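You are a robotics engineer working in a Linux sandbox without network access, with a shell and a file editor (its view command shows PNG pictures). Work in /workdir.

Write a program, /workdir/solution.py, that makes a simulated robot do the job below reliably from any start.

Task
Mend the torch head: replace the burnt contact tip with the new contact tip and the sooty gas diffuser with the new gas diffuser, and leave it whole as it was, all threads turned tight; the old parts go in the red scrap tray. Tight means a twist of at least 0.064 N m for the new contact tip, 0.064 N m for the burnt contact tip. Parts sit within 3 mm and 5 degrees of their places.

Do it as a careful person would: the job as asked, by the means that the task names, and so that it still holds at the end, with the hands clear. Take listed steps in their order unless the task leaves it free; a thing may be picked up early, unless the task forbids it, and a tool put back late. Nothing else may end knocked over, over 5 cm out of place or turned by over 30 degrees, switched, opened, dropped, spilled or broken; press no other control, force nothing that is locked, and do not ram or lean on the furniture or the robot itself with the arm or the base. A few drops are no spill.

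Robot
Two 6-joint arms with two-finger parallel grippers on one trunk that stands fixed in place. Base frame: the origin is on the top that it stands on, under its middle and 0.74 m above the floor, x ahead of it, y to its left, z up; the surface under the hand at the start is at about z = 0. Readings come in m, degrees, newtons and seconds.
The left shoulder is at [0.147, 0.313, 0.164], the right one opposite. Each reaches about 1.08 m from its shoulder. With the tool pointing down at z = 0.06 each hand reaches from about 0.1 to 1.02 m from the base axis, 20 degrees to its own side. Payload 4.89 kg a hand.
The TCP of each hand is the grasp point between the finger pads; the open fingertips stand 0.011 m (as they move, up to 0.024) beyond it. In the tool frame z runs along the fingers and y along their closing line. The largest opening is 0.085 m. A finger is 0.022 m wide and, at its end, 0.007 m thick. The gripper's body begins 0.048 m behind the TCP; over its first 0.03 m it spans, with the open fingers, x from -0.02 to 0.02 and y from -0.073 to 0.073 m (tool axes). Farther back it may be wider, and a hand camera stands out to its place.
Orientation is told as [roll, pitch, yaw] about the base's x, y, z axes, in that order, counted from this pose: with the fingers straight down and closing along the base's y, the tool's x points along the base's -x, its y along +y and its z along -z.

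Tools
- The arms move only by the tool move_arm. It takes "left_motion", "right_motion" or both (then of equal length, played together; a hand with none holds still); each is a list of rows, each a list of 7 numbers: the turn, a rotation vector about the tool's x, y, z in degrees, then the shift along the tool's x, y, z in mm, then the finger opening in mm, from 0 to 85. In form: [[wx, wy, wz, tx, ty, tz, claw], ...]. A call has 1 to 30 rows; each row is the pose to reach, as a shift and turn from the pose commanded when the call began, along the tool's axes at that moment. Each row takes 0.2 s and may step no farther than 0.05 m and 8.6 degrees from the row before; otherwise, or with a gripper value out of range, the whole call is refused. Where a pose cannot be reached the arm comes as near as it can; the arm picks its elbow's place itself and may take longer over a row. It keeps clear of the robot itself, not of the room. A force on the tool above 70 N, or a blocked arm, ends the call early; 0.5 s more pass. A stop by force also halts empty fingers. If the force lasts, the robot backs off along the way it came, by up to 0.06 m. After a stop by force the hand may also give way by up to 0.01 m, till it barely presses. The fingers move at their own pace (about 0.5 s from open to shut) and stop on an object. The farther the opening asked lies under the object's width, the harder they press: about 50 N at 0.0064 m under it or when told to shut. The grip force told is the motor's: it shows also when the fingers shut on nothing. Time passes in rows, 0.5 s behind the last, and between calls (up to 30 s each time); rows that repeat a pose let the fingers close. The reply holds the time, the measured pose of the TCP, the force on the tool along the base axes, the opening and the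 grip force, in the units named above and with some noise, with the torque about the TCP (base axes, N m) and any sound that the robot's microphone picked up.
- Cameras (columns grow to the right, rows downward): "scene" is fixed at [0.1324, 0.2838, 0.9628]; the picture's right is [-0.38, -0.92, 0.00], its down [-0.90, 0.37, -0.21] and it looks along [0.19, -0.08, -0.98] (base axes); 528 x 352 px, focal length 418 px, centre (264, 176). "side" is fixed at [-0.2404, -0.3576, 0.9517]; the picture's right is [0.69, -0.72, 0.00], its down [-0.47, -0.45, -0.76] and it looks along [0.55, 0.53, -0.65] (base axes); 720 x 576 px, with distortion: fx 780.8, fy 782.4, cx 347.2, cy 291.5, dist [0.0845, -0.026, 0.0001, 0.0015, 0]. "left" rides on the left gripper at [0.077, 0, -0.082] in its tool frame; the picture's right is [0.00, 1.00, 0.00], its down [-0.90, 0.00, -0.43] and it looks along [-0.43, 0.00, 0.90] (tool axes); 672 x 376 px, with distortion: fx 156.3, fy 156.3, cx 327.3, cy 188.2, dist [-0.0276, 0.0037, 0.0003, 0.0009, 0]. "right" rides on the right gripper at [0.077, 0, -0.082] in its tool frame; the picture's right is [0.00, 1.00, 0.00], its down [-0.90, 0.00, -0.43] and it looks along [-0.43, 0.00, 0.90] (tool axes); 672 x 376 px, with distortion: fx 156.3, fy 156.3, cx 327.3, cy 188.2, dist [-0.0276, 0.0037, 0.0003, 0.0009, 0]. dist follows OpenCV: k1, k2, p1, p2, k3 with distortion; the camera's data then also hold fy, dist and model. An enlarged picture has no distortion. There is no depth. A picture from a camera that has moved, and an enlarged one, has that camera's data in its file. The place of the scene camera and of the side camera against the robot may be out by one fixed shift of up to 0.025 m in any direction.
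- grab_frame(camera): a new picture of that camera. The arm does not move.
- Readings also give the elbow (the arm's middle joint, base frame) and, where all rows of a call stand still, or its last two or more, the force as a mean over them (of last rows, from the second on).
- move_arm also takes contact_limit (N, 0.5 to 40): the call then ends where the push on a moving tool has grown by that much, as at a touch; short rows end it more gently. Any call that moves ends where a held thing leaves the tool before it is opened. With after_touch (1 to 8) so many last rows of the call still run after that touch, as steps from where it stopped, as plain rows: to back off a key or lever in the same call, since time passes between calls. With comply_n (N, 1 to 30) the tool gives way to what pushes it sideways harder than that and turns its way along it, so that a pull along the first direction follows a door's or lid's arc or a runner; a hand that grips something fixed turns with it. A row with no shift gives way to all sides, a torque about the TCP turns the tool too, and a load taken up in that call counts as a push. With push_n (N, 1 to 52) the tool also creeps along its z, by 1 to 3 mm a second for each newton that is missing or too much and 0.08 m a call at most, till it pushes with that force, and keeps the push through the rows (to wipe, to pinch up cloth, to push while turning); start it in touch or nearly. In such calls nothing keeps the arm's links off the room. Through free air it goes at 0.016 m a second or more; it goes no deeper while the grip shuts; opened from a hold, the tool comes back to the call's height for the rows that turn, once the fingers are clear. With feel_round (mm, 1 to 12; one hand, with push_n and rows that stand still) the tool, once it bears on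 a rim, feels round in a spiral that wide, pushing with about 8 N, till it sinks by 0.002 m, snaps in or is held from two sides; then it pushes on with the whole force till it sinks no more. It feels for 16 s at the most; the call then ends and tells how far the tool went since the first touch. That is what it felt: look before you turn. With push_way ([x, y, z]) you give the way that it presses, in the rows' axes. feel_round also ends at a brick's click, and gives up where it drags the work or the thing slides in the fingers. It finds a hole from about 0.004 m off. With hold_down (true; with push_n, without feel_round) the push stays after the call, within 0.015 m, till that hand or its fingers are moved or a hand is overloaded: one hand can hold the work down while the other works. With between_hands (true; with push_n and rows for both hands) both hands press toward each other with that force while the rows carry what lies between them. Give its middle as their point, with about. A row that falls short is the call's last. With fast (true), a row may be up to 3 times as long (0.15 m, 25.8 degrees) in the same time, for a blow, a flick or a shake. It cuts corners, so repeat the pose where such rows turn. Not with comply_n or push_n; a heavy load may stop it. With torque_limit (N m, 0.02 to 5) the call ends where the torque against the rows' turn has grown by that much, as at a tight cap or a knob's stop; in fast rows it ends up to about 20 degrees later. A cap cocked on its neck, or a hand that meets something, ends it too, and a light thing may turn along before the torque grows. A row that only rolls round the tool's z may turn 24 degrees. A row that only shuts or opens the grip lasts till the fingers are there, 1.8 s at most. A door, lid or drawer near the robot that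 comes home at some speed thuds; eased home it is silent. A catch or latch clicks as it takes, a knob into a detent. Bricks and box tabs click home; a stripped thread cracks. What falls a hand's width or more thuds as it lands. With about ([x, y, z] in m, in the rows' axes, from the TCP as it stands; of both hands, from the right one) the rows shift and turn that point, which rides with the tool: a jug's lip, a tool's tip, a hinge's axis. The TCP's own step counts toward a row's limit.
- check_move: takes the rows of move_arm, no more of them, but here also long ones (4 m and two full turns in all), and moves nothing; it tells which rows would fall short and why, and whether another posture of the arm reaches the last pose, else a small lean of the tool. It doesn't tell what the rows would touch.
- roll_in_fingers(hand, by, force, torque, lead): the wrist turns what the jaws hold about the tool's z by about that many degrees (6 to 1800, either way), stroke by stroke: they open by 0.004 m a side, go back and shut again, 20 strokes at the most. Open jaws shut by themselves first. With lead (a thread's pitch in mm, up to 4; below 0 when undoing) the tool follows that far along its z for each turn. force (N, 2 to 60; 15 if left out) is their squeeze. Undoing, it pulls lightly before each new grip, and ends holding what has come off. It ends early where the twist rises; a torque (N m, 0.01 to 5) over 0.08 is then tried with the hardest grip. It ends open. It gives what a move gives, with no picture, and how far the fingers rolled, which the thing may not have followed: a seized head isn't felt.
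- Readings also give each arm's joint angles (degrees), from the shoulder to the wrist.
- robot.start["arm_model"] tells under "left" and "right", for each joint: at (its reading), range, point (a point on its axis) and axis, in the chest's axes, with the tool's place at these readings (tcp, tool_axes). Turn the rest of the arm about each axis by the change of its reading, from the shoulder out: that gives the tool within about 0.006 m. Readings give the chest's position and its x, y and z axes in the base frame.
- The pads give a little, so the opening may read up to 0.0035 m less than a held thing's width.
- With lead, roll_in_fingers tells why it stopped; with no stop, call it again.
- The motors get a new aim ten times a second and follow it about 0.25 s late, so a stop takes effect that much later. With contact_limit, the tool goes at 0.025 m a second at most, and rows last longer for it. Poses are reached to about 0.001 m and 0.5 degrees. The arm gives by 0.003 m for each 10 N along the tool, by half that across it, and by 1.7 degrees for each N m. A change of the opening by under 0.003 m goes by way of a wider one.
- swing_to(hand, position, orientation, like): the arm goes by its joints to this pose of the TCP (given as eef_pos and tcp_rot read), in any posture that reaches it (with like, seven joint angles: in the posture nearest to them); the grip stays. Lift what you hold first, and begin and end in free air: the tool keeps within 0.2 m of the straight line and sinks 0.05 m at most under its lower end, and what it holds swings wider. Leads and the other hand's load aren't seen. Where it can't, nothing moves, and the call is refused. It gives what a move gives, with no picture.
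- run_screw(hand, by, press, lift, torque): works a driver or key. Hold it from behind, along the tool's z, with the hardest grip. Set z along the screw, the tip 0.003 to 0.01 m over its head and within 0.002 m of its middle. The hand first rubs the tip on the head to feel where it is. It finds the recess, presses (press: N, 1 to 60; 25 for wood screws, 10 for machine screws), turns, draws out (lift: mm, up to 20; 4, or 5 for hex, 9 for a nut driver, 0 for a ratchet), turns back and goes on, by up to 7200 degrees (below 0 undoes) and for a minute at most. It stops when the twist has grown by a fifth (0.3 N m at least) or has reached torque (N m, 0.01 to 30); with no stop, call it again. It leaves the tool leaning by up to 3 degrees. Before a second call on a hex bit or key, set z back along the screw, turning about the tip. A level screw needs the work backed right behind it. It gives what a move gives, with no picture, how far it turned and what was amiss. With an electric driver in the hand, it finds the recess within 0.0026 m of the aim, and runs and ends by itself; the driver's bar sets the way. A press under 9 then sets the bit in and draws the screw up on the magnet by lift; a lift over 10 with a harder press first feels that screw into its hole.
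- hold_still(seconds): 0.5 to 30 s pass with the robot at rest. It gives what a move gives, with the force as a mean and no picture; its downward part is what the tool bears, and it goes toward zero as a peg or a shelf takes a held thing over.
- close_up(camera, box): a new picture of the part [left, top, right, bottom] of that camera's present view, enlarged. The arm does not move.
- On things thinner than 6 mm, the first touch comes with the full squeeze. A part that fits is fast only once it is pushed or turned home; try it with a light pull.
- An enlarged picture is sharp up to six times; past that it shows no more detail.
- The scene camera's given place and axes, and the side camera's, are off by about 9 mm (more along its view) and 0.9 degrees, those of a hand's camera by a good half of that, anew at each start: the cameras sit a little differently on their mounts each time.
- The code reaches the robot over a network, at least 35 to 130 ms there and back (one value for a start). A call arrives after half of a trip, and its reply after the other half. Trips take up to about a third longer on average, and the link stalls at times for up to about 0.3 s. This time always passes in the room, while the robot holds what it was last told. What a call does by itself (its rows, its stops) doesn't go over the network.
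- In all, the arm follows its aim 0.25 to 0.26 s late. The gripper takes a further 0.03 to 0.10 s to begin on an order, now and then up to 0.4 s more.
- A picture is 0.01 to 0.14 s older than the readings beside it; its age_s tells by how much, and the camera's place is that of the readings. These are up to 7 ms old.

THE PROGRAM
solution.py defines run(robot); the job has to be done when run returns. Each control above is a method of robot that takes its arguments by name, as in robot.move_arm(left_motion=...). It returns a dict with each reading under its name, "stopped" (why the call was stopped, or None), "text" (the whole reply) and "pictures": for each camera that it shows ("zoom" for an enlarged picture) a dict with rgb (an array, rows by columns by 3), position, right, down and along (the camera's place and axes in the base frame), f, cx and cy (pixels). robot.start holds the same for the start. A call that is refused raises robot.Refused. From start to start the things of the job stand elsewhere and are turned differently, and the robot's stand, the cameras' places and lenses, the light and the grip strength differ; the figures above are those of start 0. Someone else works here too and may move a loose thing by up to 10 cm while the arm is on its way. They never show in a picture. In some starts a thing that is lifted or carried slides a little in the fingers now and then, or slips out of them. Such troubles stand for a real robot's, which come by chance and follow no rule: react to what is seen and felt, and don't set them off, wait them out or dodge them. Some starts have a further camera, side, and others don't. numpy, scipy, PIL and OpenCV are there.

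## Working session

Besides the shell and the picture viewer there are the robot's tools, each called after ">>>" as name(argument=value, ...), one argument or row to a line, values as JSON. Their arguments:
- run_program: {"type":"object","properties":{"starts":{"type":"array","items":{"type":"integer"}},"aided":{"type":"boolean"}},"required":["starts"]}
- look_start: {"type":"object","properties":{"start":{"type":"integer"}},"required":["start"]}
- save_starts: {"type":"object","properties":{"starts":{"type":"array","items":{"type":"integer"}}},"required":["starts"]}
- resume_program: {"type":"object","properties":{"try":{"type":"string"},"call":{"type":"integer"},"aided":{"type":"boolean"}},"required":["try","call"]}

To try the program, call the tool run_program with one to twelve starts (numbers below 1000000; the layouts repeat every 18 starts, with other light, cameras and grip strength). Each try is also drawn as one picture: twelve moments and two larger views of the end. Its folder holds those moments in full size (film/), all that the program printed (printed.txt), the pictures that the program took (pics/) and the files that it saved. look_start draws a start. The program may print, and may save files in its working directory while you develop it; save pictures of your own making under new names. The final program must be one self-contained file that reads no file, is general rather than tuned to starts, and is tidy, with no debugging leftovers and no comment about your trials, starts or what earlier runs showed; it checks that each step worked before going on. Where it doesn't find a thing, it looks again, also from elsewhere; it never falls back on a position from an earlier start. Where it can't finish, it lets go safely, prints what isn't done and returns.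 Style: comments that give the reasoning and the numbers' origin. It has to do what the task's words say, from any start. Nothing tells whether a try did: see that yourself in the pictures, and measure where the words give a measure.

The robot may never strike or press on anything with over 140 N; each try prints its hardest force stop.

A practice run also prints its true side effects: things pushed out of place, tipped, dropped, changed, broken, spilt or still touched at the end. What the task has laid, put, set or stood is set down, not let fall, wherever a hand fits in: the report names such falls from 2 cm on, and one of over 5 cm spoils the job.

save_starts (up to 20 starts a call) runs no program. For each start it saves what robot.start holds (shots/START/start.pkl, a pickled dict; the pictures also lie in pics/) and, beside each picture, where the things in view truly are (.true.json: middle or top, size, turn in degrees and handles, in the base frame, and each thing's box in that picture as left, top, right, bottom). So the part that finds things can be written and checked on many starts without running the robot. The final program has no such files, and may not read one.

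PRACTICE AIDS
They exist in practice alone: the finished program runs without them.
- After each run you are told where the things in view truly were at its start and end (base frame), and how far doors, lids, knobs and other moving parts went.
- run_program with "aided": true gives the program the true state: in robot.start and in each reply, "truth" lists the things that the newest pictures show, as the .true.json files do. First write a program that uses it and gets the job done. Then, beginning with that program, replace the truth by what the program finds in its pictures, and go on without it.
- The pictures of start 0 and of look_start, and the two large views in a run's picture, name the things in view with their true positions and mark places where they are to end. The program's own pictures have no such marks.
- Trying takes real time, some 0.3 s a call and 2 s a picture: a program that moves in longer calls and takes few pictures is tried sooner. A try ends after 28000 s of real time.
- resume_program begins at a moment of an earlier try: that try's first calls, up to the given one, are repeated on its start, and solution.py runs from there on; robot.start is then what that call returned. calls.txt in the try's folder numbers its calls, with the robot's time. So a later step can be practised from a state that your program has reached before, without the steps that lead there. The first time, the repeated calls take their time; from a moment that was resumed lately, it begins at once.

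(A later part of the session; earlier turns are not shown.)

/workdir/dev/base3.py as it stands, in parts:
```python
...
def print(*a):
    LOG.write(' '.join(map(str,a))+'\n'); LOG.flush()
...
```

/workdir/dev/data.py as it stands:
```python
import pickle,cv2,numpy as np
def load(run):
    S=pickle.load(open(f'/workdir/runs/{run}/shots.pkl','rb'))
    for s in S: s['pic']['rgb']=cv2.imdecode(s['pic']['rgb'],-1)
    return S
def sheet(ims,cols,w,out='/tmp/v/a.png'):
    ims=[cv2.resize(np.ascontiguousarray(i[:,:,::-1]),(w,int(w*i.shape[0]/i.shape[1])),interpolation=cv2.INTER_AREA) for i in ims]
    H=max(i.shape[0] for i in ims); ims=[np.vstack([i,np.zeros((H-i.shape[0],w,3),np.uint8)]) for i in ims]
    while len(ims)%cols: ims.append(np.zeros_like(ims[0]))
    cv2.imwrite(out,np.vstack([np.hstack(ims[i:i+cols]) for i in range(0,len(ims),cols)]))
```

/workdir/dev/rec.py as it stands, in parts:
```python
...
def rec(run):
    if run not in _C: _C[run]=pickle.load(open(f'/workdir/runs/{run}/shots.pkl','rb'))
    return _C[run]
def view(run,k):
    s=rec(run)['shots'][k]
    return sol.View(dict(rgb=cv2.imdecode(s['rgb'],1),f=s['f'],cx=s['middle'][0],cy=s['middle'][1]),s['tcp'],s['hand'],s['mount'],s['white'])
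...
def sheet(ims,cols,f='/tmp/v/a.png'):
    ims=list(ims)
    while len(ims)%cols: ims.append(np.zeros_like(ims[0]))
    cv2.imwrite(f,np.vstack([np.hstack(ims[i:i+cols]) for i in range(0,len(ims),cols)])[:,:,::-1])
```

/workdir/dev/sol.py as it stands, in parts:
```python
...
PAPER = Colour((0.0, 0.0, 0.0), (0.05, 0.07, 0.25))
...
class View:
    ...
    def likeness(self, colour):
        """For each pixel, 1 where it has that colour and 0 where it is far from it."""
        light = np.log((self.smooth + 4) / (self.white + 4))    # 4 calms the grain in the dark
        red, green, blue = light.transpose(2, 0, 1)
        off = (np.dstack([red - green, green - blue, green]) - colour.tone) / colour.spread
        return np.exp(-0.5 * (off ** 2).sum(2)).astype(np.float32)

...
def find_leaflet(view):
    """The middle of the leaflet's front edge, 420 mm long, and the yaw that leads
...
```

```bash
cd /workdir; cat dev/src/e_job.py
```

```text
# ---------------------------------------------------------------- the job

# Hand poses from which to look over the table. The first shows all that the arm
# works on; the others look behind the torch and further out.
LOOKOUTS = [(330, 120, 380, 0, 0), (440, -40, 340, 0, 0), (440, 290, 340, 0, 0),
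            (300, 100, 380, 180, 0), (330, -60, 380, 90, 0), (330, 260, 380, -90, 0)]
STROKE = 240.0  # one turn of the wrist: 30 rows of 8 degrees, well inside its 350


def is_seen(match, met=0.5):
    return match.met > met and match.likeness > 0.15


class Job:
    def __init__(self, robot):
        self.robot = robot
        self.arm = Arm(robot, 'right')
        self.camera = Camera(self.arm)
        self.nozzle = Part('nozzle', NOZZLE, STEEL)
        self.old_diffuser = Part('sooty diffuser', DIFFUSER, SOOT, scrap=True)
        self.old_tip = Part('burnt tip', TIP, BURNT, scrap=True)
        self.new_diffuser = Part('new diffuser', DIFFUSER, CERAMIC)
        self.new_tip = Part('new tip', TIP, COPPER)
        self.bench = Bench(robot.start, [self.nozzle, self.old_diffuser, self.old_tip,
                                         self.new_diffuser, self.new_tip])
        self.part = self.held = None    # what is in the fingers, and its pose in the hand's frame

    # -- getting about

    def route(self, goal):
        load = [(self.part.shape.surface(self.held), 0.0)] if self.part else []
        return self.bench.route(self.arm.pose, np.array(goal, float), self.arm.opening, load)

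    def travel(self, goal):
        """Goes to the goal, or as far down towards it as is clear of everything."""
        self.arm.follow(self.route(goal), 26 if self.part else 45)

    def first_in_reach(self, options):
        for option in islice(options, 40):
            if self.arm.can_follow([*self.route(option.pose), option.pose]):
                return option
        raise Setback('the hand finds no room there')

    def come_down(self, goal):
        """From over the goal to the goal, gently, lining up on the last 25 mm."""
        for z, step in ((goal[2] + 25, 5), (goal[2], 2.5)):
            self.arm.settle(np.r_[goal[:2], self.arm.tcp[2], goal[3:]])
            if z < self.arm.tcp[2] and self.arm.lower(z, step) and self.arm.tcp[2] > z + 1.5:
                raise Setback('the hand met something on its way down')

    def rise(self):
        """Straight up until all is clear; slowly at first, while still close to things."""
        top = self.route(self.arm.pose)[0]
        self.arm.follow([self.arm.at_height(min(self.arm.tcp[2] + 10, top[2]))], 2.5)
        self.arm.follow([top], 6)

    def look_over(self, point, yaw, ahead=0.0):
        """Brings the camera over a point, from the side nearest that yaw on which
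        nothing stands in the line of sight. ahead shifts the hand out of the picture."""
        def poses():
            for turn in sorted(self.bench.yaws(point, yaw, 45), key=lambda other: abs(other - yaw)):
                pose = self.route(np.r_[point + ahead * heading(turn) + 70 * UP, turn, 0])[-1]
                sight = np.linspace(point, pose[:3] + turned(turn) @ self.camera.mount[0], 30)[4:]
                if min(distance(box, sight).min() for box in self.bench.mount) > 8:
                    yield Option(0, pose, self.arm.opening, [], self.held)
        self.travel(self.first_in_reach(poses()).pose)

    # -- finding things

    def clear_the_way(self):
        park(Arm(self.robot, 'left'), self.bench.robot[-1].centre * [1, 1, 0])

    def measure_torch(self):
        """Finds the torch by its label, then measures it and the camera's mount."""
        for lookout in LOOKOUTS:
            self.travel(lookout)
            view = self.camera.look_ahead()
            labels = find_labels(view, view.aim(), (260, 400))
            if labels:
                break
        else:
            raise Setback('the torch is not in view')
        label = labels[0]
        self.set_torch(np.r_[label[:2], 0] + LABEL_TO_AXIS * heading(label[2]), label[2])
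        views = []
        for shift, yaw in (((0, -70, 290), 0), ((0, 0, 232), 80), ((0, 0, 232), -80), ((0, 0, 232), 0)):
            self.travel(np.r_[self.bench.torch + turned(label[2]) @ shift, label[2] + yaw, 0])
            views.append(self.camera.look(self.bench.torch + 120 * UP, 3))
        self.camera.mount, label, top = calibrate(views, self.camera.mount, label)
        self.camera.white = np.max([white_of(view, label) for view in views], 0)
        self.set_torch(top * [1, 1, 0], label[2])

    def set_torch(self, torch, yaw):
        self.bench.set_torch(torch, yaw)
        for part in (self.nozzle, self.old_diffuser, self.old_tip):
            part.pose = Pose(torch + part.shape.seat * UP, UP)

    def survey(self, parts):
        """Looks over the table, from one place after another, until the tray and these
        parts are found. What looks like a part from afar is enlarged to make sure."""
        for lookout in LOOKOUTS:
            self.travel(lookout)
            view = self.camera.look_ahead()
            self.bench.note(view)
            for part in parts:
                for place in likely_places(view, part, self.bench.torch, self.bench.masks())[:4]:
                    if part.pose is None:
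                        self.look_for(part, place, 6)
            if self.bench.tray and all(part.pose for part in parts):
                return
        lost = [part.name for part in parts if part.pose is None] or ['tray']
        raise NotFound('not found: ' + ', '.join(lost))

    def take_stock(self):
        self.survey([self.new_tip, self.new_diffuser])

    def look_for(self, part, place, zoom):
        match = match_resting(self.camera.look(place, zoom), part, place, self.bench.floor_under)
        part.pose = match.pose if is_seen(match) else None

    def look_on_torch(self, part):
        torch, seat = self.bench.torch, part.shape.seat
        self.travel(np.r_[torch + 220 * UP, 0, 0])
        match = match_on_torch(self.camera.look(torch + 152 * UP, 4), part, torch)
        # Seen from above, a height is good to 2.5 mm: what shows that near its seat is on it.
        height = seat if abs(match.pose.foot[2] - seat) < 3.5 else match.pose.foot[2]
        part.pose = Pose(torch + height * UP, UP) if is_seen(match, 0.56) else None

    def find(self, part):
        """Makes sure of the part's place with a close look; searches if it is not there."""
        self.empty_the_hand()
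        if part.pose is None or self.bench.on_torch(part):
            self.look_on_torch(part)
            if part.pose:
                return
        for yaw in (0, 90, -90):
            if part.pose is None:
                self.survey([part])
            centre = part.shape.centre(part.pose)
            self.look_over(centre, yaw)
            self.look_for(part, centre, 4)
            if part.pose:
                return
        raise Setback(f'the {part.name} does not show from close by')

    def find_tray(self):
        """A new look at the tray, which someone may have moved."""
        last = self.bench.tray
        if last:
            self.look_over(last.centre + 100 * UP, 0, ahead=55)
            self.bench.tray = None
            self.bench.note(self.camera.look_ahead())
        if self.bench.tray is None:
            self.survey([])

    def check_grip(self):
        """Sees whether a part that points along the fingers has slid in them. The picture
        is good to 1 mm, so a smaller shift than that counts as none."""
        shape, held = self.part.shape, self.held
        if held.axis[2] > 0.99:
            view = self.camera.look(held.foot + 0.6 * shape.length * UP, 3, own_frame=True)
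            match = match_in_hand(view, self.part, held)
            if match.met > 0.4 and abs(match.pose.foot[2] - held.foot[2]) > 1.2:
                self.held = Pose(np.r_[held.foot[:2], match.pose.foot[2]], held.axis)

    # -- taking and leaving things

    def grip(self, part):
        shape, arm = part.shape, self.arm
        arm.grip(2 * shape.radius)
        self.held = held_pose(shape, part.pose, arm.tcp, arm.axes, endwise=arm.opening > 2 * shape.radius + 2)
        self.part, part.pose = part, None

    def release(self):
        self.part.pose = transformed(self.held, self.arm.axes, self.arm.tcp)
        self.part = self.held = None
        self.arm.open(self.arm.opening + PLAY)

    def pick_up(self, part):
        """Ends with the part in the fingers and lifted clear, wherever it was."""
        if self.part is not part:
            self.find(part)
            self.take(part)

    def take(self, part):
        if self.bench.on_torch(part):
            self.take_from_torch(part)
            return
        _, goal, opening, _, _ = self.first_in_reach(self.bench.grips(part, part.pose))
        self.bench.tried.append(goal)
        self.arm.open(opening)
        self.travel(goal)
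        self.come_down(goal)
        self.arm.settle(goal)
        self.grip(part)
        self.rise()

    def put_down(self, spots):
        """Lowers the part on one of the spots until it touches, and only then lets go."""
        part = self.part
        goal = self.first_in_reach(self.bench.puts(part, self.held, self.arm.opening, spots)).pose
        self.bench.tried.append(goal)
        centre = goal[:3] + hand_axes(*goal[3:]) @ part.shape.centre(self.held)
        self.travel(goal)
        self.check_grip()
        goal = pose_to_put(self.held, centre, part.shape, *goal[3:])
        self.come_down(goal + [0, 0, 10, 0, 0])    # a part held across the fingers may have slid that far
        if not self.arm.lower(goal[2] - 8, 1, force=3):
            raise Setback(f'there is no floor under the {part.name}')
        self.release()
        self.rise()

    def empty_the_hand(self):
        if self.part:
            self.put_down(self.bench.free_spots(self.arm.tcp))

    def set_aside(self, part):
        self.pick_up(part)
        self.empty_the_hand()

    def shows_in_tray(self, part):
        self.find_tray()
        self.find(part)
        return self.bench.in_tray(part)

    def scrap(self, part):
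        """Ends once the part is seen inside the tray."""
        if self.part is not part:
            if self.shows_in_tray(part):
                return
            self.take(part)
        self.find_tray()
        self.put_down(self.bench.tray_spots())
        if not self.shows_in_tray(part):
            raise Setback(f'the {part.name} is not in the tray')

    # -- at the torch

    def take_off(self, part):
        if self.part is not part:
            self.find(part)
            if self.bench.on_torch(part):
                self.take_from_torch(part)

    def take_from_torch(self, part):
        shape, arm = part.shape, self.arm
        arm.open(2 * shape.radius + PLAY)
        if shape is TIP:
            self.unscrew(part)
        else:
            goal = np.r_[part.pose.foot + shape.grip * UP, 0, 0]
            self.travel(goal)
            self.come_down(goal)
            arm.settle(goal)
            self.grip(part)
        self.draw_off()

    def draw_off(self):
        """Lifts the held part along the torch's axis until its foot is over the tip's
        point. Short steps keep it in line; the nozzle lets go at about 12 N."""
        arm = self.arm
        arm.follow([arm.at_height(arm.tcp[2] + 10)], 2)
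        arm.follow([arm.at_height(max(TIP.seat + TIP.length + 6 - self.held.foot[2], arm.tcp[2]))], 4)

    def stroke_start(self, way):
        """The pose in which to grip a tip on its thread for a stroke clockwise (1) or back (-1).
        The thread takes it through 6 mm, so one height serves for all strokes."""
        torch = self.bench.torch
        height = (TIP.seat + THREAD_START) / 2 + TIP.grip
        return np.r_[torch + height * UP, self.bench.bearing(torch) + way * STROKE / 2, 0]

    def regrip(self, tip, way):
        """Lets go of a tip on its thread, turns the wrist back and grips it again."""
        start = self.stroke_start(way)
        self.release()
        self.arm.roll(self.arm.pose[3] - start[3], 24)
        self.arm.settle(start)
        self.grip(tip)

    def unscrew(self, tip):
        """Stroke by stroke, with a light pull before each new grip: once the tip is
        off its thread it would fall over if it were let go."""
        arm, start = self.arm, self.stroke_start(-1)
        self.travel(start)
        self.come_down(start)
        arm.settle(start)
        self.grip(tip)
        for _ in range(10):     # the thread has four turns, or six strokes
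            arm.roll(-STROKE, 16, PITCH)
            if arm.comes_up(3):
                return
            self.regrip(tip, -1)
        self.release()
        raise Setback(f'the {tip.name} does not come off its thread')

    def bring_to_torch(self, part, yaw):
        """Ends with the part straight in the fingers and in line over the torch. Returns
        a function that gives the hand pose for any height of the part's foot."""
        shape, torch = part.shape, self.bench.torch

        def pose_for(height):
            tilt = 0.0 if shape is TIP else ways_to_rest(self.held)[0][0]
            return np.r_[torch + height * UP - hand_axes(yaw, tilt) @ self.held.foot, yaw, tilt]

        for _ in range(5):
            self.pick_up(part)
            if is_straight(shape, self.held):
                self.travel(pose_for(HOLDER_TOP))
                self.check_grip()
            if is_straight(shape, self.held):
                return pose_for
            self.empty_the_hand()
        raise Setback(f'the {part.name} does not sit straight in the fingers')

    def foot_height(self):
        return transformed(self.held, self.arm.axes, self.arm.tcp).foot[2]

    def push_to(self, height, step, force=4.0):
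        """Lowers the held part's foot towards that height, until it meets that force."""
        self.arm.lower(self.arm.tcp[2] - self.foot_height() + height, step, force)

    def start_over(self, why):
        """The part may sit askew in the fingers: it is put down, to be gripped anew."""
        self.draw_off()
        self.empty_the_hand()
        raise Setback(why)

    def slide_down(self):
        """Lowers the diffuser or the nozzle until it bears near its seat. The rims on which
        it can catch lie 18 mm or more over that; there the hand feels round for the fit."""
        seat = self.part.shape.seat
        for _ in range(5):
            self.push_to(seat - 5, 1.5)
            if self.foot_height() < seat + 9:
                return
            self.arm.feel_round()
        self.start_over(f'the {self.part.name} does not go on')

    def let_go_and_check(self, part):
        """Leaves the part on the torch and sees that it sits at its proper height."""
        self.release()
        self.rise()
        self.look_on_torch(part)
        if part.pose is None or part.pose.foot[2] != part.shape.seat:
            raise Setback(f'the {part.name} is not home')

    def screw_in(self, tip):
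        arm = self.arm
        pose_for = self.bring_to_torch(tip, self.stroke_start(1)[3])
        self.come_down(pose_for(HOLDER_TOP + 3))
        arm.settle(pose_for(HOLDER_TOP + 3))
        self.push_to(THREAD_START - 4, 1)
        if self.foot_height() > (THREAD_START + HOLDER_TOP) / 2:    # it stands on the mouth's rim
            arm.feel_round()
        arm.send([[0, 0, 0, 0, 0, 1.5, arm.claw]])     # about 4 N, for the thread to bite
        arm.roll(STROKE, 8, PITCH, torque_limit=0.1)
        if arm.comes_up(3):
            self.start_over('the thread has not caught')
        for _ in range(10):
            self.regrip(tip, 1)
            if self.tighten():
                self.let_go_and_check(tip)
                return
        self.release()
        raise Setback(f'the {tip.name} does not come tight')

    def tighten(self):
        """One stroke; tells whether the tip is tight. The twist builds up over the last 30
        degrees, so the stroke stops at its first rise and goes on in measured steps."""
        arm = self.arm
        end = arm.pose[3] - STROKE
        while arm.pose[3] > end + 4 and arm.roll(min(arm.pose[3] - end, STROKE), 8, PITCH, torque_limit=0.06):
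            twists = [0.0, 0.0]
            for _ in range(14):
                arm.roll(3, 3)
                twists.append(arm.twist)
                if np.mean(twists[-3:]) >= TIGHT:
                    print(f'the new tip is tight at {np.mean(twists[-3:]):.2f} N m')
                    return True
        return False

    def put_over_tip(self, part):
        """Slides the diffuser or the nozzle down the torch to its seat."""
        pose_for = self.bring_to_torch(part, 0.0)
        over = pose_for(TIP.seat + TIP.length + 3)
        self.come_down(over)
        self.arm.settle(over)
        self.slide_down()
        if part.shape is NOZZLE:
            self.click_home()
        self.let_go_and_check(part)

    def click_home(self):
        """The nozzle clicks on at up to 10 N and holds 12 N: a pull of half that tests it."""
        for force in (14, 20, 26):
            self.push_to(NOZZLE.seat - force / 2, 1, force)
            if not self.arm.comes_up(2):
                return
        self.start_over('the nozzle does not click on')

    # -- the whole

    def recover(self):
        """After a setback: gets the hand clear, with the part if it still holds it."""
        if self.arm.width is None:
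            self.part = self.held = None
            self.arm.open(max(self.arm.claw, self.arm.opening + PLAY))
        self.rise()

    def attempt(self, name, action, *parts):
        """Does a step, again after each setback. Tells whether it worked."""
        used = 0
        while used < TRIES:
            try:
                if used:
                    self.recover()
                action(*parts)
                return True
            except Setback as why:
                print(f'{name}: {why}')
                used += why.tries
        return False

    def clear_the_hand(self):
        self.recover()
        self.empty_the_hand()
        self.travel(LOOKOUTS[0])


def run(robot):
    job = Job(robot)
    scrapping = [('put the sooty diffuser in the tray', job.scrap, job.old_diffuser),
                 ('put the burnt tip in the tray', job.scrap, job.old_tip)]
    steps = [('move the left arm aside', job.clear_the_way),
             ('find the torch', job.measure_torch),
             ('find the new parts and the tray', job.take_stock),
             ('pull the nozzle off', job.take_off, job.nozzle),
             ('set the nozzle aside', job.set_aside, job.nozzle),
             ('take the sooty diffuser off', job.take_off, job.old_diffuser),
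             scrapping[0],
             ('unscrew the burnt tip', job.take_off, job.old_tip),
             scrapping[1],
             ('screw the new tip in', job.screw_in, job.new_tip),
             ('put the new diffuser on', job.put_over_tip, job.new_diffuser),
             ('click the nozzle on', job.put_over_tip, job.nozzle)]
    undone = []
    for index, step in enumerate(steps):
        if not job.attempt(*step):
            job.attempt('let go safely', job.clear_the_hand)
            if step not in scrapping:   # the torch can be mended even with an old part astray
                undone = steps[index:]
                break
    # The tray may have been moved since: the old parts count only if they are in it now.
    undone += [step for step in scrapping if step not in undone and not job.attempt(*step)]
    job.attempt('move the hand clear', job.clear_the_hand)
    for step in undone:
        print('not done:', step[0])
    if not undone:
        print('done: the torch head is mended and the old parts are in the tray')
```

```bash
cd /workdir; cat dev/harness.py dev/drops.py dev/rec.py dev/build.py; cat /tmp/L.sh /tmp/D.sh
```

```text
# ======== development harness (not part of the program)
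import time as _time, pickle as _pickle, traceback as _tb
np.set_printoptions(precision=1, suppress=True, linewidth=200)
_LOG = open('log.txt', 'w'); _IMS = []; _STATE = dict(truth=None, t=0.0, job=None, shots=[])
_NAMES = {'nozzle': 'shroud nozzle', 'sooty diffuser': 'sooty gas diffuser', 'burnt tip': 'burnt contact tip',
          'new diffuser': 'new gas diffuser', 'new tip': 'new contact tip'}
HOOKS = []; LIMIT = [1600]
def _log(*a):
    print(*a, file=_LOG, flush=True)
def _true(name):
    for t in _STATE['truth'] or []:
        if t['name'] == _NAMES.get(name, name) and 'centre' in t: return t
class _Proxy:
    def __init__(self, robot): self._r = robot; self.start = robot.start; self.Refused = robot.Refused
    def __getattr__(self, name):
        f = getattr(self._r, name)
        def call(**k):
            if _STATE['t'] > LIMIT[0]: raise KeyboardInterrupt('too long')
            for h in HOOKS: k = h(self._r, name, k) or k
            try: r = f(**k)
            except self.Refused as e:
                _log('   REFUSED', name, e); raise
            if r.get('truth'): _STATE['truth'] = r['truth']
            if 'time' in r: _STATE['t'] = r['time']
            if name in ('move_arm',) and 'right_motion' in k:
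                o = {a: b for a, b in k.items() if a != 'right_motion'}; rows = k['right_motion']
                heard = [l for l in r['text'].split('\n') if 'heard' in l or 'felt' in l.lower() or 'feel' in l.lower()]
                _log(f"   {r['time']:.1f} mv{len(rows)}", np.array(rows[-1]), o or '', '->', 1000 * np.array(r['right_eef_pos']), np.array(r['right_tcp_rot']),
                     'F', np.array(r['right_contact_force']), 'T%.2f' % r['right_torque'][2], 'o%.1f g%.0f' % (1000 * r['right_opening'], r['right_grip_force']), (r['stopped'] or '')[:60], str(heard)[:200] if heard else '')
            elif name == 'check_move':
                if 'every row is in reach' not in r['text']: _log('   check:', r['text'][:200].replace('\n', ' '))
            elif name == 'hold_still':
                _log(f"   {r['time']:.1f} rest F", np.array(r['right_contact_force']), 'T%.2f' % r['right_torque'][2])
            return r
        return call
def _draw(v, part, pose, txt):
    P, T = part.shape.outline(pose, v.eye); P = pose.foot + P @ frame_along(pose.axis).T
    uv = v.project(P); c = (uv.max(0) + uv.min(0)) / 2; h = int(max(np.ptp(uv, axis=0)) / 2 * 1.3 + 10); sc = 240 / (2 * h)
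    M = np.array([[sc, 0, -(c[0] - h) * sc], [0, sc, -(c[1] - h) * sc]], float)
    im = np.clip(cv2.warpAffine(v.rgb, M, (240, 240), flags=cv2.INTER_CUBIC) * 1.35, 0, 255).astype(np.uint8)
    for p in uv @ M[:, :2].T + M[:, 2]: cv2.circle(im, (int(p[0] * 16), int(p[1] * 16)), 10, (0, 255, 0), -1, cv2.LINE_AA, 4)
    cv2.putText(im, txt, (2, 12), 0, 0.42, (255, 255, 0), 1)
    return im
def _wrap_match(name):
    f = globals()[name]
    def g(view, part, *a):
        t = _time.time(); m = f(view, part, *a); c = part.shape.centre(m.pose); T = _true(part.name); err = ''
        if T:
            arm = _STATE['job'].arm; w = arm.tcp + arm.axes @ c if name == 'match_in_hand' else c
            err = f"err {w - 1000 * np.array(T['centre'])} tilt {T.get('tilt')}"
        _log(f"  {name} #{len(_IMS)} shot{len(_STATE['shots']) - 1} {part.name} met {m.met:.2f} like {m.likeness:.2f} c {c} axis {np.array2string(m.pose.axis, precision=2)} {err} ({_time.time() - t:.1f}s)")
        _IMS.append(_draw(view, part, m.pose, f'{len(_IMS)} {part.name} {m.met:.2f} {m.likeness:.2f}'))
        return m
    globals()[name] = g
for _n in ('match_resting', 'match_on_torch', 'match_in_hand'): _wrap_match(_n)
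def _wrap_method(cls, name):
    f = getattr(cls, name)
    def g(self, *a, **k):
        _STATE['job'] = self
        _log(f"{'== ' if name == 'attempt' else ' '}{name}", *[getattr(x, 'name', x) for x in a if isinstance(x, (str, Part, int))], f"t={_STATE['t']:.0f}")
        t = _time.time()
        try: r = f(self, *a, **k)
        except Setback as e:
            if not getattr(e, 'logged', False): _log('  SETBACK', e); e.logged = True
            raise
        if name == 'first_in_reach': _log('  chose', r.pose, 'open %.0f cost %.1f' % (r.opening, r.cost), f'({_time.time() - t:.1f}s)')
        if name == 'grip': _log('  held', self.held.foot, np.array2string(self.held.axis, precision=2), 'o%.1f' % self.arm.opening)
        if name in ('measure_torch', 'survey', 'find_tray'):
            b = self.bench; _log('  bench torch', b.torch, 'tray', b.tray and (b.tray.centre, round(yaw_of(b.tray.axes[:, 0]))), 'block', b.block and b.block.centre, 'leaflet', b.leaflet and b.leaflet.centre, 'bare', len(b.bare))
        return r
    setattr(cls, name, g)
for _n in ('attempt measure_torch survey find find_tray take put_down grip release unscrew screw_in tighten put_over_tip click_home recover first_in_reach start_over slide_down').split(): _wrap_method(Job, _n)
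_look = Camera.look
def _look2(self, *a, **k):
    v = _look(self, *a, **k)
    _STATE['shots'].append(dict(rgb=cv2.imencode('.png', v.rgb.astype(np.uint8))[1], f=v.focal, middle=v.middle, tcp=v.tcp.copy(), hand=v.hand, mount=self.mount, white=self.white, truth=_STATE['truth'], t=_STATE['t'], args=a))
    return v
Camera.look = _look2
_run = run
def run(robot):
    t = _time.time()
    try: _run(_Proxy(robot))
    except (Exception, KeyboardInterrupt):
        _log(_tb.format_exc()); print(_tb.format_exc())
    finally:
        print(f"sim {_STATE['t']:.0f} s, real {_time.time() - t:.0f} s, {len(_STATE['shots'])} pictures")
        job = _STATE['job']
        _pickle.dump(dict(shots=_STATE['shots'], torch=job.bench.torch, yaw=job.bench.plate and yaw_of(job.bench.plate.axes[:, 0])), open('shots.pkl', 'wb'))
        if _IMS:
            while len(_IMS) % 8: _IMS.append(np.zeros_like(_IMS[0]))
            cv2.imwrite('matches.png', np.vstack([np.hstack(_IMS[i:i + 8]) for i in range(0, len(_IMS), 8)])[:, :, ::-1])
# ======== development only: lets every part fall once while it is carried
LIMIT[0] = 2600
_DROP = dict(rng=None, left={}, wait={})
def _drop_hook(robot, name, k):
    job = _STATE['job']
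    if _DROP['rng'] is None:
        _DROP['rng'] = np.random.default_rng(int(robot.start['pictures']['right']['rgb'].sum()))
        _DROP['left'] = {n: 1 for n in _NAMES}
    rng = _DROP['rng']
    if name != 'move_arm' or not job or not job.part or len(k) > 1 or 'right_motion' not in k: return
    rows, part = k['right_motion'], job.part.name
    moving = np.hypot(*rows[-1][3:5]) > 30 and len(rows) > 4
    if moving and _DROP['left'][part] and (part != 'nozzle' or rng.random() < 0.5 or job.new_tip.pose and job.bench.on_torch(job.new_tip)):
        _DROP['left'][part] -= 1
        j = int(rng.integers(0, len(rows) - 3))
        rows = [list(r) for r in rows]
        for r in rows[j:j + 2]: r[6] = min(85, job.arm.opening + 8)
        _log(f'  INJECTED drop of the {part} in row {j} of {len(rows)}')
        return dict(k, right_motion=rows[:j + 4])
HOOKS.append(_drop_hook)
"""access to the pictures that the harness saved"""
import pickle,re,cv2,numpy as np,sol
from sol import *
np.set_printoptions(precision=2,suppress=True,linewidth=170)
NAMES={'nozzle': 'shroud nozzle', 'sooty diffuser': 'sooty gas diffuser', 'burnt tip': 'burnt contact tip','new diffuser': 'new gas diffuser', 'new tip': 'new contact tip'}
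def mkparts():
    return {p.name:p for p in (Part('nozzle',NOZZLE,STEEL),Part('sooty diffuser',DIFFUSER,SOOT,True),Part('burnt tip',TIP,BURNT,True),Part('new diffuser',DIFFUSER,CERAMIC),Part('new tip',TIP,COPPER))}
START=pickle.load(open('/workdir/shots/0/start.pkl','rb'))
_C={}
def rec(run):
    if run not in _C: _C[run]=pickle.load(open(f'/workdir/runs/{run}/shots.pkl','rb'))
    return _C[run]
def view(run,k):
    s=rec(run)['shots'][k]
    return sol.View(dict(rgb=cv2.imdecode(s['rgb'],1),f=s['f'],cx=s['middle'][0],cy=s['middle'][1]),s['tcp'],s['hand'],s['mount'],s['white'])
def truth(run,k,name):
    for t in rec(run)['shots'][k]['truth'] or []:
        if t['name']==NAMES.get(name,name) and 'centre' in t: return t
def bench(run,k=None):
    R=rec(run); P=mkparts(); b=sol.Bench(START,list(P.values())); b.set_torch(R['torch'],R['yaw'])
    b.note(view(run,5)); return b,P
def matches(run,kind='match_resting'):
    out=[]
    for l in open(f'/workdir/runs/{run}/log.txt'):
        m=re.match(r'\s+'+kind+r' #(\d+) shot(\d+) (.*) met ([\d.]+) like ([\d.]+) c \[(.*?)\]',l)
        if m: out.append(dict(run=run,k=int(m[2]),name=m[3],met=float(m[4]),like=float(m[5]),c=np.array(m[6].split(),float)))
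    return out
def draw(v,part,pose,txt='',n=200):
    P,T=part.shape.outline(pose,v.eye); P=pose.foot+P@frame_along(pose.axis).T
    uv=v.project(P); c=(uv.max(0)+uv.min(0))/2; h=int(max(np.ptp(uv,axis=0))/2*1.4+10); sc=n/(2*h)
    M=np.array([[sc,0,-(c[0]-h)*sc],[0,sc,-(c[1]-h)*sc]],float)
    im=np.clip(cv2.warpAffine(v.rgb,M,(n,n),flags=cv2.INTER_CUBIC)*1.35,0,255).astype(np.uint8)
    for p in uv@M[:,:2].T+M[:,2]: cv2.circle(im,(int(p[0]*16),int(p[1]*16)),9,(0,255,0),-1,cv2.LINE_AA,4)
    cv2.putText(im,txt,(2,12),0,0.4,(255,255,0),1)
    return im
def sheet(ims,cols,f='/tmp/v/a.png'):
    ims=list(ims)
    while len(ims)%cols: ims.append(np.zeros_like(ims[0]))
    cv2.imwrite(f,np.vstack([np.hstack(ims[i:i+cols]) for i in range(0,len(ims),cols)])[:,:,::-1])
import sys,glob
src=''.join(open(f).read() for f in sorted(glob.glob('/workdir/dev/src/*.py')))
open('/workdir/dev/sol.py','w').write(src)
if len(sys.argv)>1:
    out=src
    if sys.argv[1]!='clean':
        for f in sys.argv[1:]: out+='\n\n'+open('/workdir/dev/'+f).read()
    open('/workdir/solution.py','w').write(out)
print(len(src.split('\n')),'lines')
#!/bin/bash
# outline of a run's log
grep -v "^   " /workdir/runs/$1/log.txt | grep -v -E "first_in|  bench|^ (release|pick_up|tighten|find_tray|take|recover|grip (burnt|new) tip)|held .* o1[12]\.[0-9]$|match_in_hand" | sed 's/  */ /g; s/match_resting/mr/; s/match_on_torch/mt/; s/ axis / /' | cut -c1-130
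#!/bin/bash
# detail of a run's log between two sim times
awk -v a=$2 -v b=$3 '/^   [0-9]/{t=$1} t>=a && t<=b' /workdir/runs/$1/log.txt | sed 's/  */ /g' | sed "s/{'torque_limit': /TL/; s/{'contact_limit': /CL/; s/(right hand)//" | cut -c1-${4:-175}
```

```bash
cd /workdir; mkdir -p /tmp/v; python3 dev/build.py; cat > /tmp/r1.py <<'E'
import sys; sys.path.insert(0,'/workdir/dev')
from rec import *
import glob,os
runs=sorted(os.path.basename(os.path.dirname(f)) for f in glob.glob('/workdir/runs/0[12]*/shots.pkl'))
for r in runs:
    try:
        R=rec(r)
        if not isinstance(R,dict) or 'shots' not in R: print(r,'old'); continue
        print(r,len(R['shots']),R['torch'],round(R['yaw']),[k for k,s in enumerate(R['shots']) if s['args'][1]==2])
    except Exception as e: print(r,e)
E
OMP_NUM_THREADS=1 python3 /tmp/r1.py; cat dev/off.py; cat /tmp/m.py
```

```text
1535 lines
012_start0 old
012_start1 old
012_start10 old
012_start13 old
012_start16 old
012_start2 old
012_start5 old
012_start7 old
014_start2 old
014_start3 old
014_start5 old
015_start0 33 [385.02 195.06   0.  ] 0 [0, 5, 11, 13, 16, 18, 29, 31]
018_start10 432 [335.01 195.02   0.  ] 0 [0, 5, 12, 14, 17, 19, 23, 26, 29, 32, 37, 42, 47, 52, 57, 60, 63, 68, 73, 78, 83, 88, 93, 95, 99, 111, 113, 115, 120, 125, 130, 135, 140, 145, 147, 152, 157, 162, 166, 171, 176, 181, 186, 191, 196, 198, 203, 208, 213, 218, 223, 226, 231, 236, 241, 246, 251, 256, 261, 266, 271, 275, 280, 285, 290, 295, 300, 305, 307, 312, 317, 322, 327, 332, 336, 338, 343, 349, 354, 360, 362, 367, 372, 377, 382, 387, 392, 397, 402, 407, 411, 416, 421, 426, 430, 431]
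018_start13 374 [334.95 144.98   0.  ] 0 [0, 5, 11, 13, 16, 18, 22, 26, 31, 33, 35, 40, 45, 50, 55, 60, 65, 67, 72, 78, 83, 88, 92, 97, 102, 106, 108, 113, 118, 123, 128, 133, 138, 143, 148, 153, 155, 160, 165, 170, 175, 180, 185, 190, 195, 199, 201, 206, 211, 215, 220, 225, 229, 234, 239, 244, 246, 251, 256, 261, 266, 271, 276, 281, 286, 290, 292, 297, 302, 307, 312, 318, 323, 328, 332, 334, 339, 344, 347, 352, 357, 361, 366, 371]
018_start16 35 [384.94  94.97   0.  ] 0 [0, 5, 11, 13, 16, 18, 19, 31, 33]
018_start7 33 [384.95  95.07   0.  ] 0 [0, 5, 11, 13, 16, 18, 29, 31]
020_start13 53 [335.1 145.1   0. ] 0 [0, 5, 10, 17, 19, 21, 24, 26, 28, 32, 49, 51]
020_start9 71 [335.06 145.18   0.  ] 0 [0, 5, 11, 13, 15, 16, 17, 18, 19, 20, 21, 22, 24, 26, 29, 30, 34, 43, 52, 58, 59, 60, 61, 62, 63, 64, 65, 66, 67, 68, 69]
import pickle,time,sys
from sol import *
from data import load,sheet
np.set_printoptions(precision=2,suppress=True,linewidth=170)
FLIP=np.diag([-1.,1,-1])
RUNS=['012_start%d'%k for k in (0,1,2,5,7,10,13,16)]+['014_start%d'%k for k in (2,3,5)]
def parts():
    return {'shroud nozzle':Part('nozzle',NOZZLE,STEEL),'sooty gas diffuser':Part('sd',DIFFUSER,SOOT,True),'burnt contact tip':Part('bt',TIP,BURNT,True),'new gas diffuser':Part('nd',DIFFUSER,CERAMIC),'new contact tip':Part('nt',TIP,COPPER)}
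def tr(s,name):
    for t in s['truth'] or []:
        if t['name']==name and 'centre' in t: return t
def mk(s,mount,white=None,own=False):
    return View(s['pic'],np.zeros(3) if own else 1000*s['p'],np.eye(3) if own else s['R']@FLIP,mount,white)
def setup(run):
    S=load(run); s=[x for x in S if x['tag']=='survey2'][0]; H=s['R']@FLIP; pic=s['pic']
    mount=(H.T@(1000*pic['position']-1000*s['p']),np.array([pic[a] for a in ('right','down','along')])@H)
    v=mk(s,mount); labels=find_labels(v,v.aim(),(260,400))
    views=[mk(x,mount) for x in S if x['tag']=='cal']
    m,label,top=calibrate(views,mount,labels[0])
    whites=[white_of(x,label) for x in views]
    start=pickle.load(open('/workdir/shots/0/start.pkl','rb'))
    b=Bench(start,[]); b.set_torch(top*[1,1,0],label[2])
    return S,m,np.max(whites,0),b,dict(n=len(labels),label=label,top=top,whites=np.array(whites),w0=white_of(mk(s,m),label),dm=m[0]-mount[0])
def draw(v,part,pose,txt='',sc=3):
    P,T=part.shape.outline(pose,v.eye); P=pose.foot+P@frame_along(pose.axis).T
    uv=v.project(P); c=uv.mean(0); h=int(max(np.ptp(uv,axis=0))/2+15); sc=300/(2*h)
    M=np.array([[sc,0,-(c[0]-h)*sc],[0,sc,-(c[1]-h)*sc]],float)
    im=np.clip(cv2.warpAffine(v.rgb,M,(300,300),flags=cv2.INTER_CUBIC)*1.35,0,255).astype(np.uint8)
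    for p in uv@M[:,:2].T+M[:,2]: cv2.circle(im,(int(p[0]*16),int(p[1]*16)),12,(0,255,0),-1,cv2.LINE_AA,4)
    cv2.putText(im,txt,(2,12),0,0.42,(255,255,0),1)
    return im

CAL=pickle.load(open('/workdir/dev/cal.pkl','rb'))
def quick(run):
    m,white,torch,yaw=CAL[run]; b=Bench(pickle.load(open('/workdir/shots/0/start.pkl','rb')),[]); b.set_torch(torch,yaw)
    return load(run),m,white,b
import sys,cv2,numpy as np
out=sys.argv[1]; cols=int(sys.argv[2]); w=int(sys.argv[3]); fs=sys.argv[4:]
ims=[]
for f in fs:
    im=cv2.imread(f); h=int(im.shape[0]*w/im.shape[1]); im=cv2.resize(im,(w,h),interpolation=cv2.INTER_AREA if w<im.shape[1] else cv2.INTER_CUBIC)
    cv2.putText(im,'/'.join(f.split('/')[-3:]),(2,12),0,0.4,(0,255,0),1); ims.append(im)
H=max(i.shape[0] for i in ims)
ims=[np.vstack([i,np.zeros((H-i.shape[0],w,3),np.uint8)]) for i in ims]
while len(ims)%cols: ims.append(np.zeros_like(ims[0]))
cv2.imwrite(out,np.vstack([np.hstack(ims[i:i+cols]) for i in range(0,len(ims),cols)]))
```

View /workdir/start0/pics/000_scene.png

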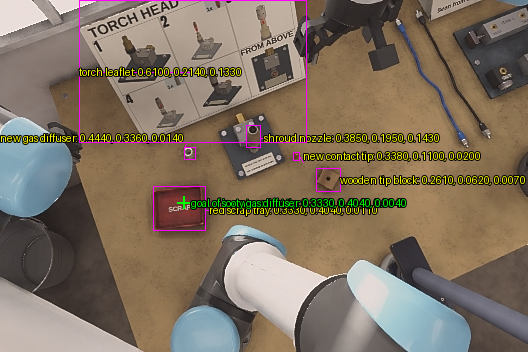

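```bash
cd /workdir; cat > /tmp/r2.py <<'E'
import sys; sys.path.insert(0,'/workdir/dev')
from rec import *
ims=[]
for r,k in [('020_start13',10),('020_start9',5),('018_start10',5),('018_start16',5)]:
    v=view(r,k); im=np.clip(v.rgb*1.2,0,255).astype(np.uint8)
    ims.append(im)
    l=v.likeness(PAPER); ims.append((np.dstack([l]*3)*255).astype(np.uint8))
    print(r,find_leaflet(v), v.white, im.shape)
sheet(ims,2)
E
rm -f /tmp/v/a.png; OMP_NUM_THREADS=1 python3 /tmp/r2.py
```

```text
020_start13 None [194.13 186.71 179.76] (378, 672, 3)
020_start9 (array([476.87,  82.88,   0.  ]), np.float64(1.4057492610463354)) [203.3  201.48 192.21] (378, 672, 3)
018_start10 (array([456.79, 256.11,   0.  ]), np.float64(-7.615550420943245)) [198.01 191.81 181.24] (378, 672, 3)
018_start16 (array([513.82,  78.82,   0.  ]), np.float64(5.128191041852838)) [193.55 190.45 185.08] (378, 672, 3)
```

View /tmp/v/a.png

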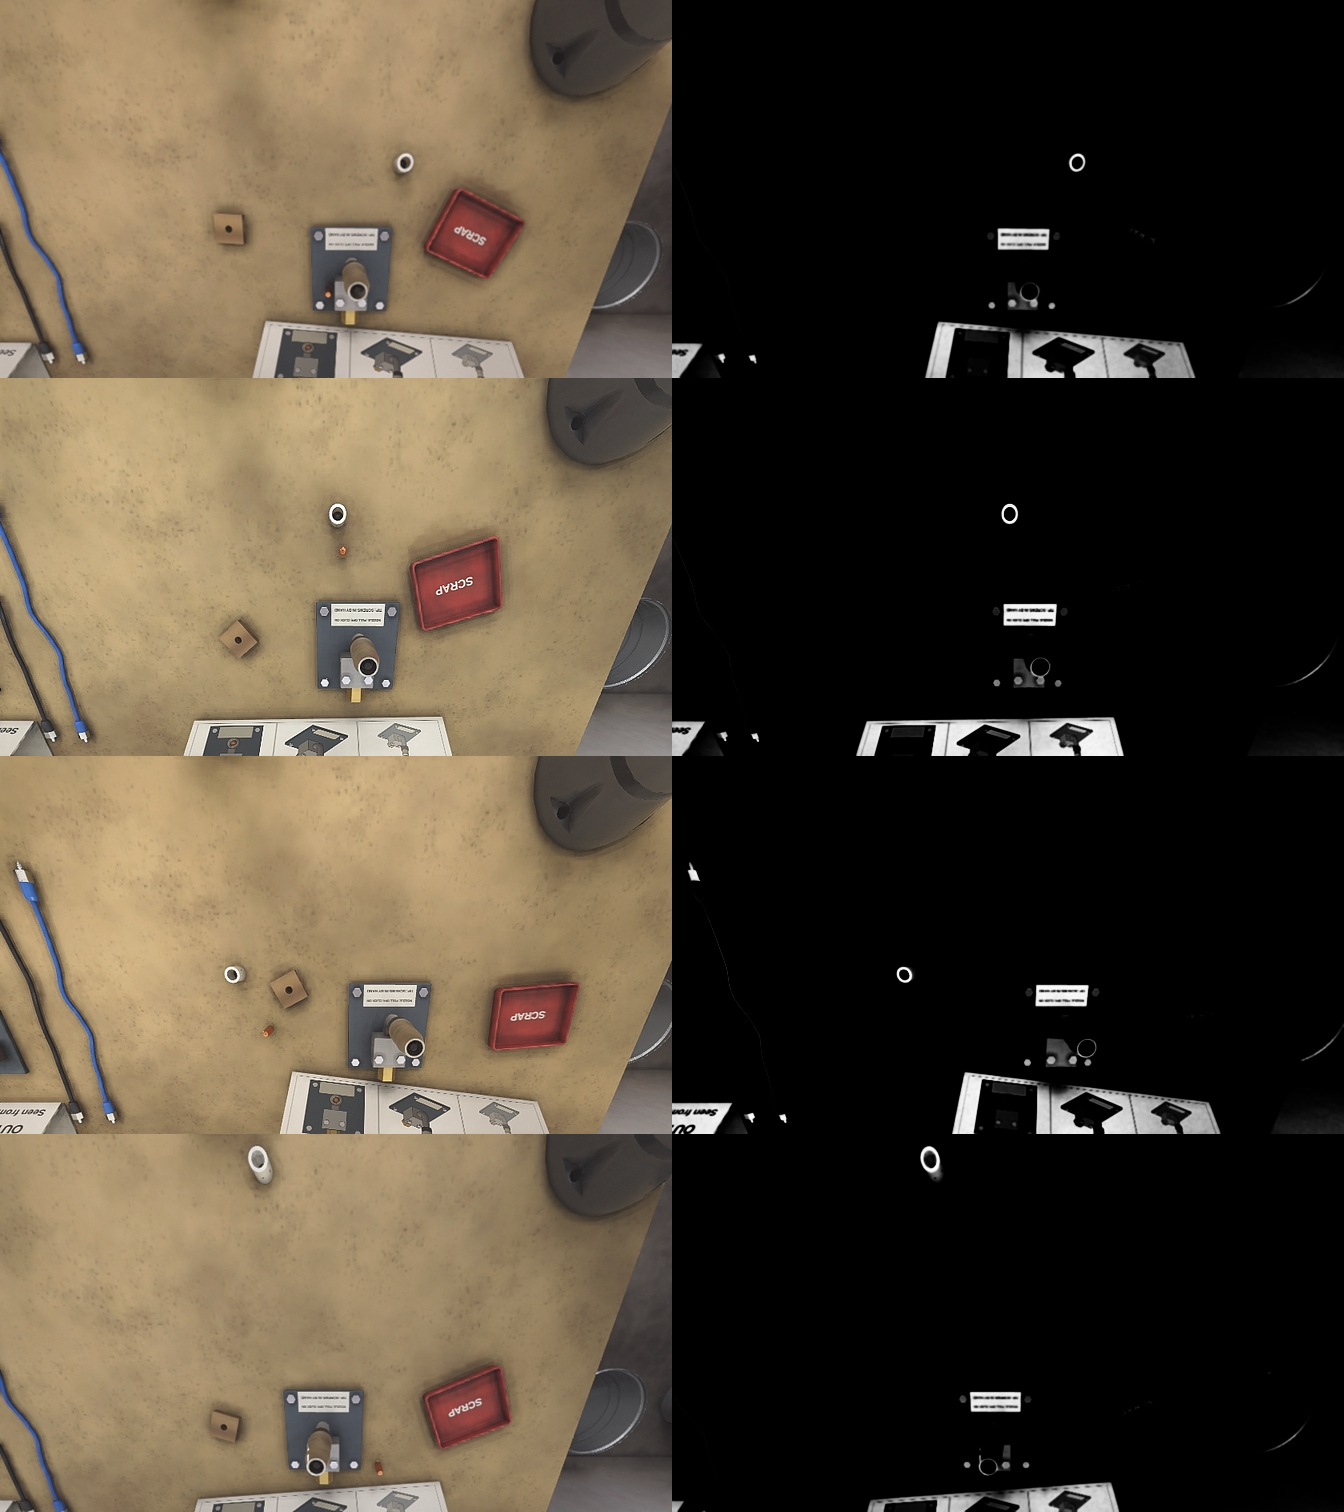

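```bash
cd /workdir; cat /tmp/q8.py; cat dev/reg.py; cat dev/chain.py; grep -n "chose" runs/020_start*/log.txt | awk -F'(' '{t=$NF; sub("s\\)","",t); if (t+0>8) print}'
```

```text
import sys; sys.path.insert(0,'/workdir/dev')
from rec import *
import sol
run='020_start13'; ims=[]
fit=sol.View.fit
def fit2(self,model,start,leeway,*a):
    v,met=fit(self,model,start,leeway,*a); print('   ',model.__name__,v,'%.2f'%met)
    if model is rim_edges and len(ims)<16:
        uv=self.project(model(v)[0]); c=uv.mean(0); h=40; sc=200/80
        M=np.array([[sc,0,-(c[0]-h)*sc],[0,sc,-(c[1]-h)*sc]],float)
        im=np.clip(cv2.warpAffine(self.rgb,M,(200,200),flags=cv2.INTER_CUBIC)*1.35,0,255).astype(np.uint8)
        for p in uv@M[:,:2].T+M[:,2]: cv2.circle(im,(int(p[0]*16),int(p[1]*16)),9,(0,255,0),-1,cv2.LINE_AA,4)
        ims.append(im)
    return v,met
sol.View.fit=fit2
for k0 in (0,5):
    v=view(run,k0); labels=find_labels(v,v.aim(),(260,400)); print(labels[0])
    try: print(calibrate([view(run,k0+k) for k in (1,2,3,4)],rec(run)['shots'][k0]['mount'],labels[0])[1:])
    except Setback as e: print(e)
sheet(ims,8)
"""regression of calibrate / on-torch / in-hand matches on saved pictures"""
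import sys; sys.path.insert(0,'/workdir/dev')
from off import *
cv2.setNumThreads(1)
P=parts(); pos=[]; neg=[]; hand=[]; cal=[]
for run in RUNS:
    S,m,white,b=quick(run)
    try:
        _,m2,w2,b2,info=setup(run) if 'cal' in sys.argv else (0,m,0,b,0); cal.append([*(m2[0]-m[0]),*(b2.torch-b.torch)[:2]])
    except Exception as e: print(run,'cal',repr(e))
    for i,s in enumerate(S):
        kind,_,nm=s['tag'].partition(' ')
        if kind=='hand' and nm in P:
            part=P[nm]; sh=part.shape; T=tr(s,nm)
            if 1000*s['op']<2*sh.radius-4.5 or not T: continue
            c=(s['R']@FLIP).T@(1000*np.array(T['centre'])-1000*s['p'])
            M=match_in_hand(mk(s,m,white,True),part,Pose(np.array([0,0,-sh.grip*1.]),UP))
            hand.append((part.name,M.met,sh.centre(M.pose)[2]-c[2]))
            if M.met<.55 or abs(hand[-1][2])>1.5: print('hand',run,i,hand[-1],c,T['tilt'],s['op'])
            continue
        if np.hypot(*(1000*s['p']-b.torch)[:2])>10 or s['tag'].startswith('hand') or s['tag'].startswith('put'): continue
        if s['tag']=='cal' and S[i+1]['tag']=='cal': continue
        v=mk(s,m,white)
        def on(nm):
            T=tr(s,nm); return T and np.hypot(*(1000*np.array(T['centre'])-b.torch)[:2])<5 and T['centre'][2]>.1
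        for nm,part in P.items():
            M=match_on_torch(v,part,b.torch)
            if on(nm):
                if part.shape is not NOZZLE and on('shroud nozzle'): continue
                if part.shape is TIP and (on('sooty gas diffuser') or on('new gas diffuser')): continue
                pos.append((part.name,M.met,M.likeness,part.shape.centre(M.pose)[2]-1000*tr(s,nm)['centre'][2]))
                if M.met<.65: print('torch',run,i,s['tag'],pos[-1],1000*s['p'][2])
            else: neg.append((part.name,M.met,M.likeness))
print('cal change',np.abs(cal).max(0),np.mean(cal,0))
for p in P.values():
    a=np.array([x[1:] for x in pos if x[0]==p.name]).reshape(-1,3); n=np.array([x[1:] for x in neg if x[0]==p.name]); h=np.array([x[1:] for x in hand if x[0]==p.name]).reshape(-1,2)
    if len(a): print(p.name,'on torch',len(a),'met min %.2f like min %.2f dz %.1f..%.1f'%(a[:,0].min(),a[:,1].min(),a[:,2].min(),a[:,2].max()),'| absent',len(n),'max met with colour %.2f'%np.r_[0,n[n[:,1]>.15,0]].max())
    if len(h): print('   in hand',len(h),'met min %.2f dz %.1f..%.1f'%(h[:,0].min(),h[:,1].min(),h[:,1].max()))
"""planner only: drop a part at random, count the grips until it is straight in the fingers"""
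import sys; sys.path.insert(0,'/workdir/dev')
from off import *
from collections import Counter
cv2.setNumThreads(1)
rng=np.random.default_rng(int(sys.argv[1])); N=int(sys.argv[2]); res=Counter(); out=[]; T=[]
def drop(b,part):
    sh=part.shape; sol=b.solids(without=part)
    while True:
        c=b.torch+np.r_[rng.normal(0,80,2),0]; ax=heading(rng.uniform(0,360)); c[2]=b.floor_under(c)+sh.radius
        def ok(c):
            p=Pose(c-ax*sh.length/2,ax); pts=sh.surface(p)+0.3*UP
            return min(distance(x,pts).min() for x in sol)>0 and distance(b.leaflet,pts).min()>0 and (c-b.leaflet.centre)@b.leaflet.axes[:,0]<0
        if not ok(c): continue
        if rng.random()<.4:   # rolls until it meets something
            d=np.cross(UP,ax)*rng.choice([-1,1]); f=b.floor_under(c)
            for k in range(120):
                if not ok(c+d) or b.floor_under(c+d)!=f: break
                c=c+d
        return Pose(c-ax*sh.length/2,ax)
for it in range(N):
    run=RUNS[rng.integers(len(RUNS))]
    S,m,white,b=quick(run); P=parts(); s=[x for x in S if x['tag']=='survey2'][0]; b.note(mk(s,m,white)); b.parts=list(P.values())
    for nm in ('new gas diffuser','new contact tip'):
        c=1000*np.array(tr(s,nm)['centre']); P[nm].pose=Pose(c-UP*P[nm].shape.length/2,UP)
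    for nm,part in P.items():
        keep=part.pose; part.pose=drop(b,part); first=part.pose; steps=[]; t=time.time()
        for k in range(6):
            g=next(b.grips(part,part.pose),None)
            if g is None: steps.append('NOGRIP'); break
            held,w,g=g.held,g.opening-PLAY,g.pose; sk=abs(heading(g[3]+90)@part.pose.axis); part.pose=None
            steps.append(('E' if sk>.99 else 'S' if sk>.1 else 'g'))
            if not part.scrap and is_straight(part.shape,held): break
            p=next(b.puts(part,held,w,b.tray_spots() if part.scrap else b.free_spots(g[:3])),None)
            if p is None: steps.append('NOPUT'); break
            p=p.pose; steps.append('p')
            if part.scrap: break
            q=transformed(held,hand_axes(*p[3:]),p[:3]-2*UP); part.pose=q
        c=part.shape.centre(first); loc=(c-b.torch)@b.plate.axes
        res[('scrap' if part.scrap else 'new',''.join(steps))]+=1; T.append(time.time()-t)
        if 'NO' in steps[-1] or len(steps)>5: print(run,part.name,'at',loc.round(),'dir',round(yaw_of(first.axis@b.plate.axes)),steps,flush=True)
        out.append((run,part.name,first,steps)); part.pose=keep
for k,v in sorted(res.items()): print(v,k)
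print('time mean %.1f max %.1f'%(np.mean(T),max(T)))
runs/020_start13/log.txt:327:  chose [379.6  98.4  46.   90.  -15. ] open 22 cost 5.8 (14.8s)
runs/020_start13/log.txt:387:  chose [ 404.8 -134.3   27.1  -60.     0.4] open 22 cost 22.1 (11.7s)
runs/020_start13/log.txt:424:  chose [ 405.1 -155.8   30.5  -90.    58.3] open 22 cost 1.7 (9.3s)
runs/020_start9/log.txt:819:  chose [150.2 126.4  27.7 -30.   57.7] open 30 cost 5.1 (272.8s)
```

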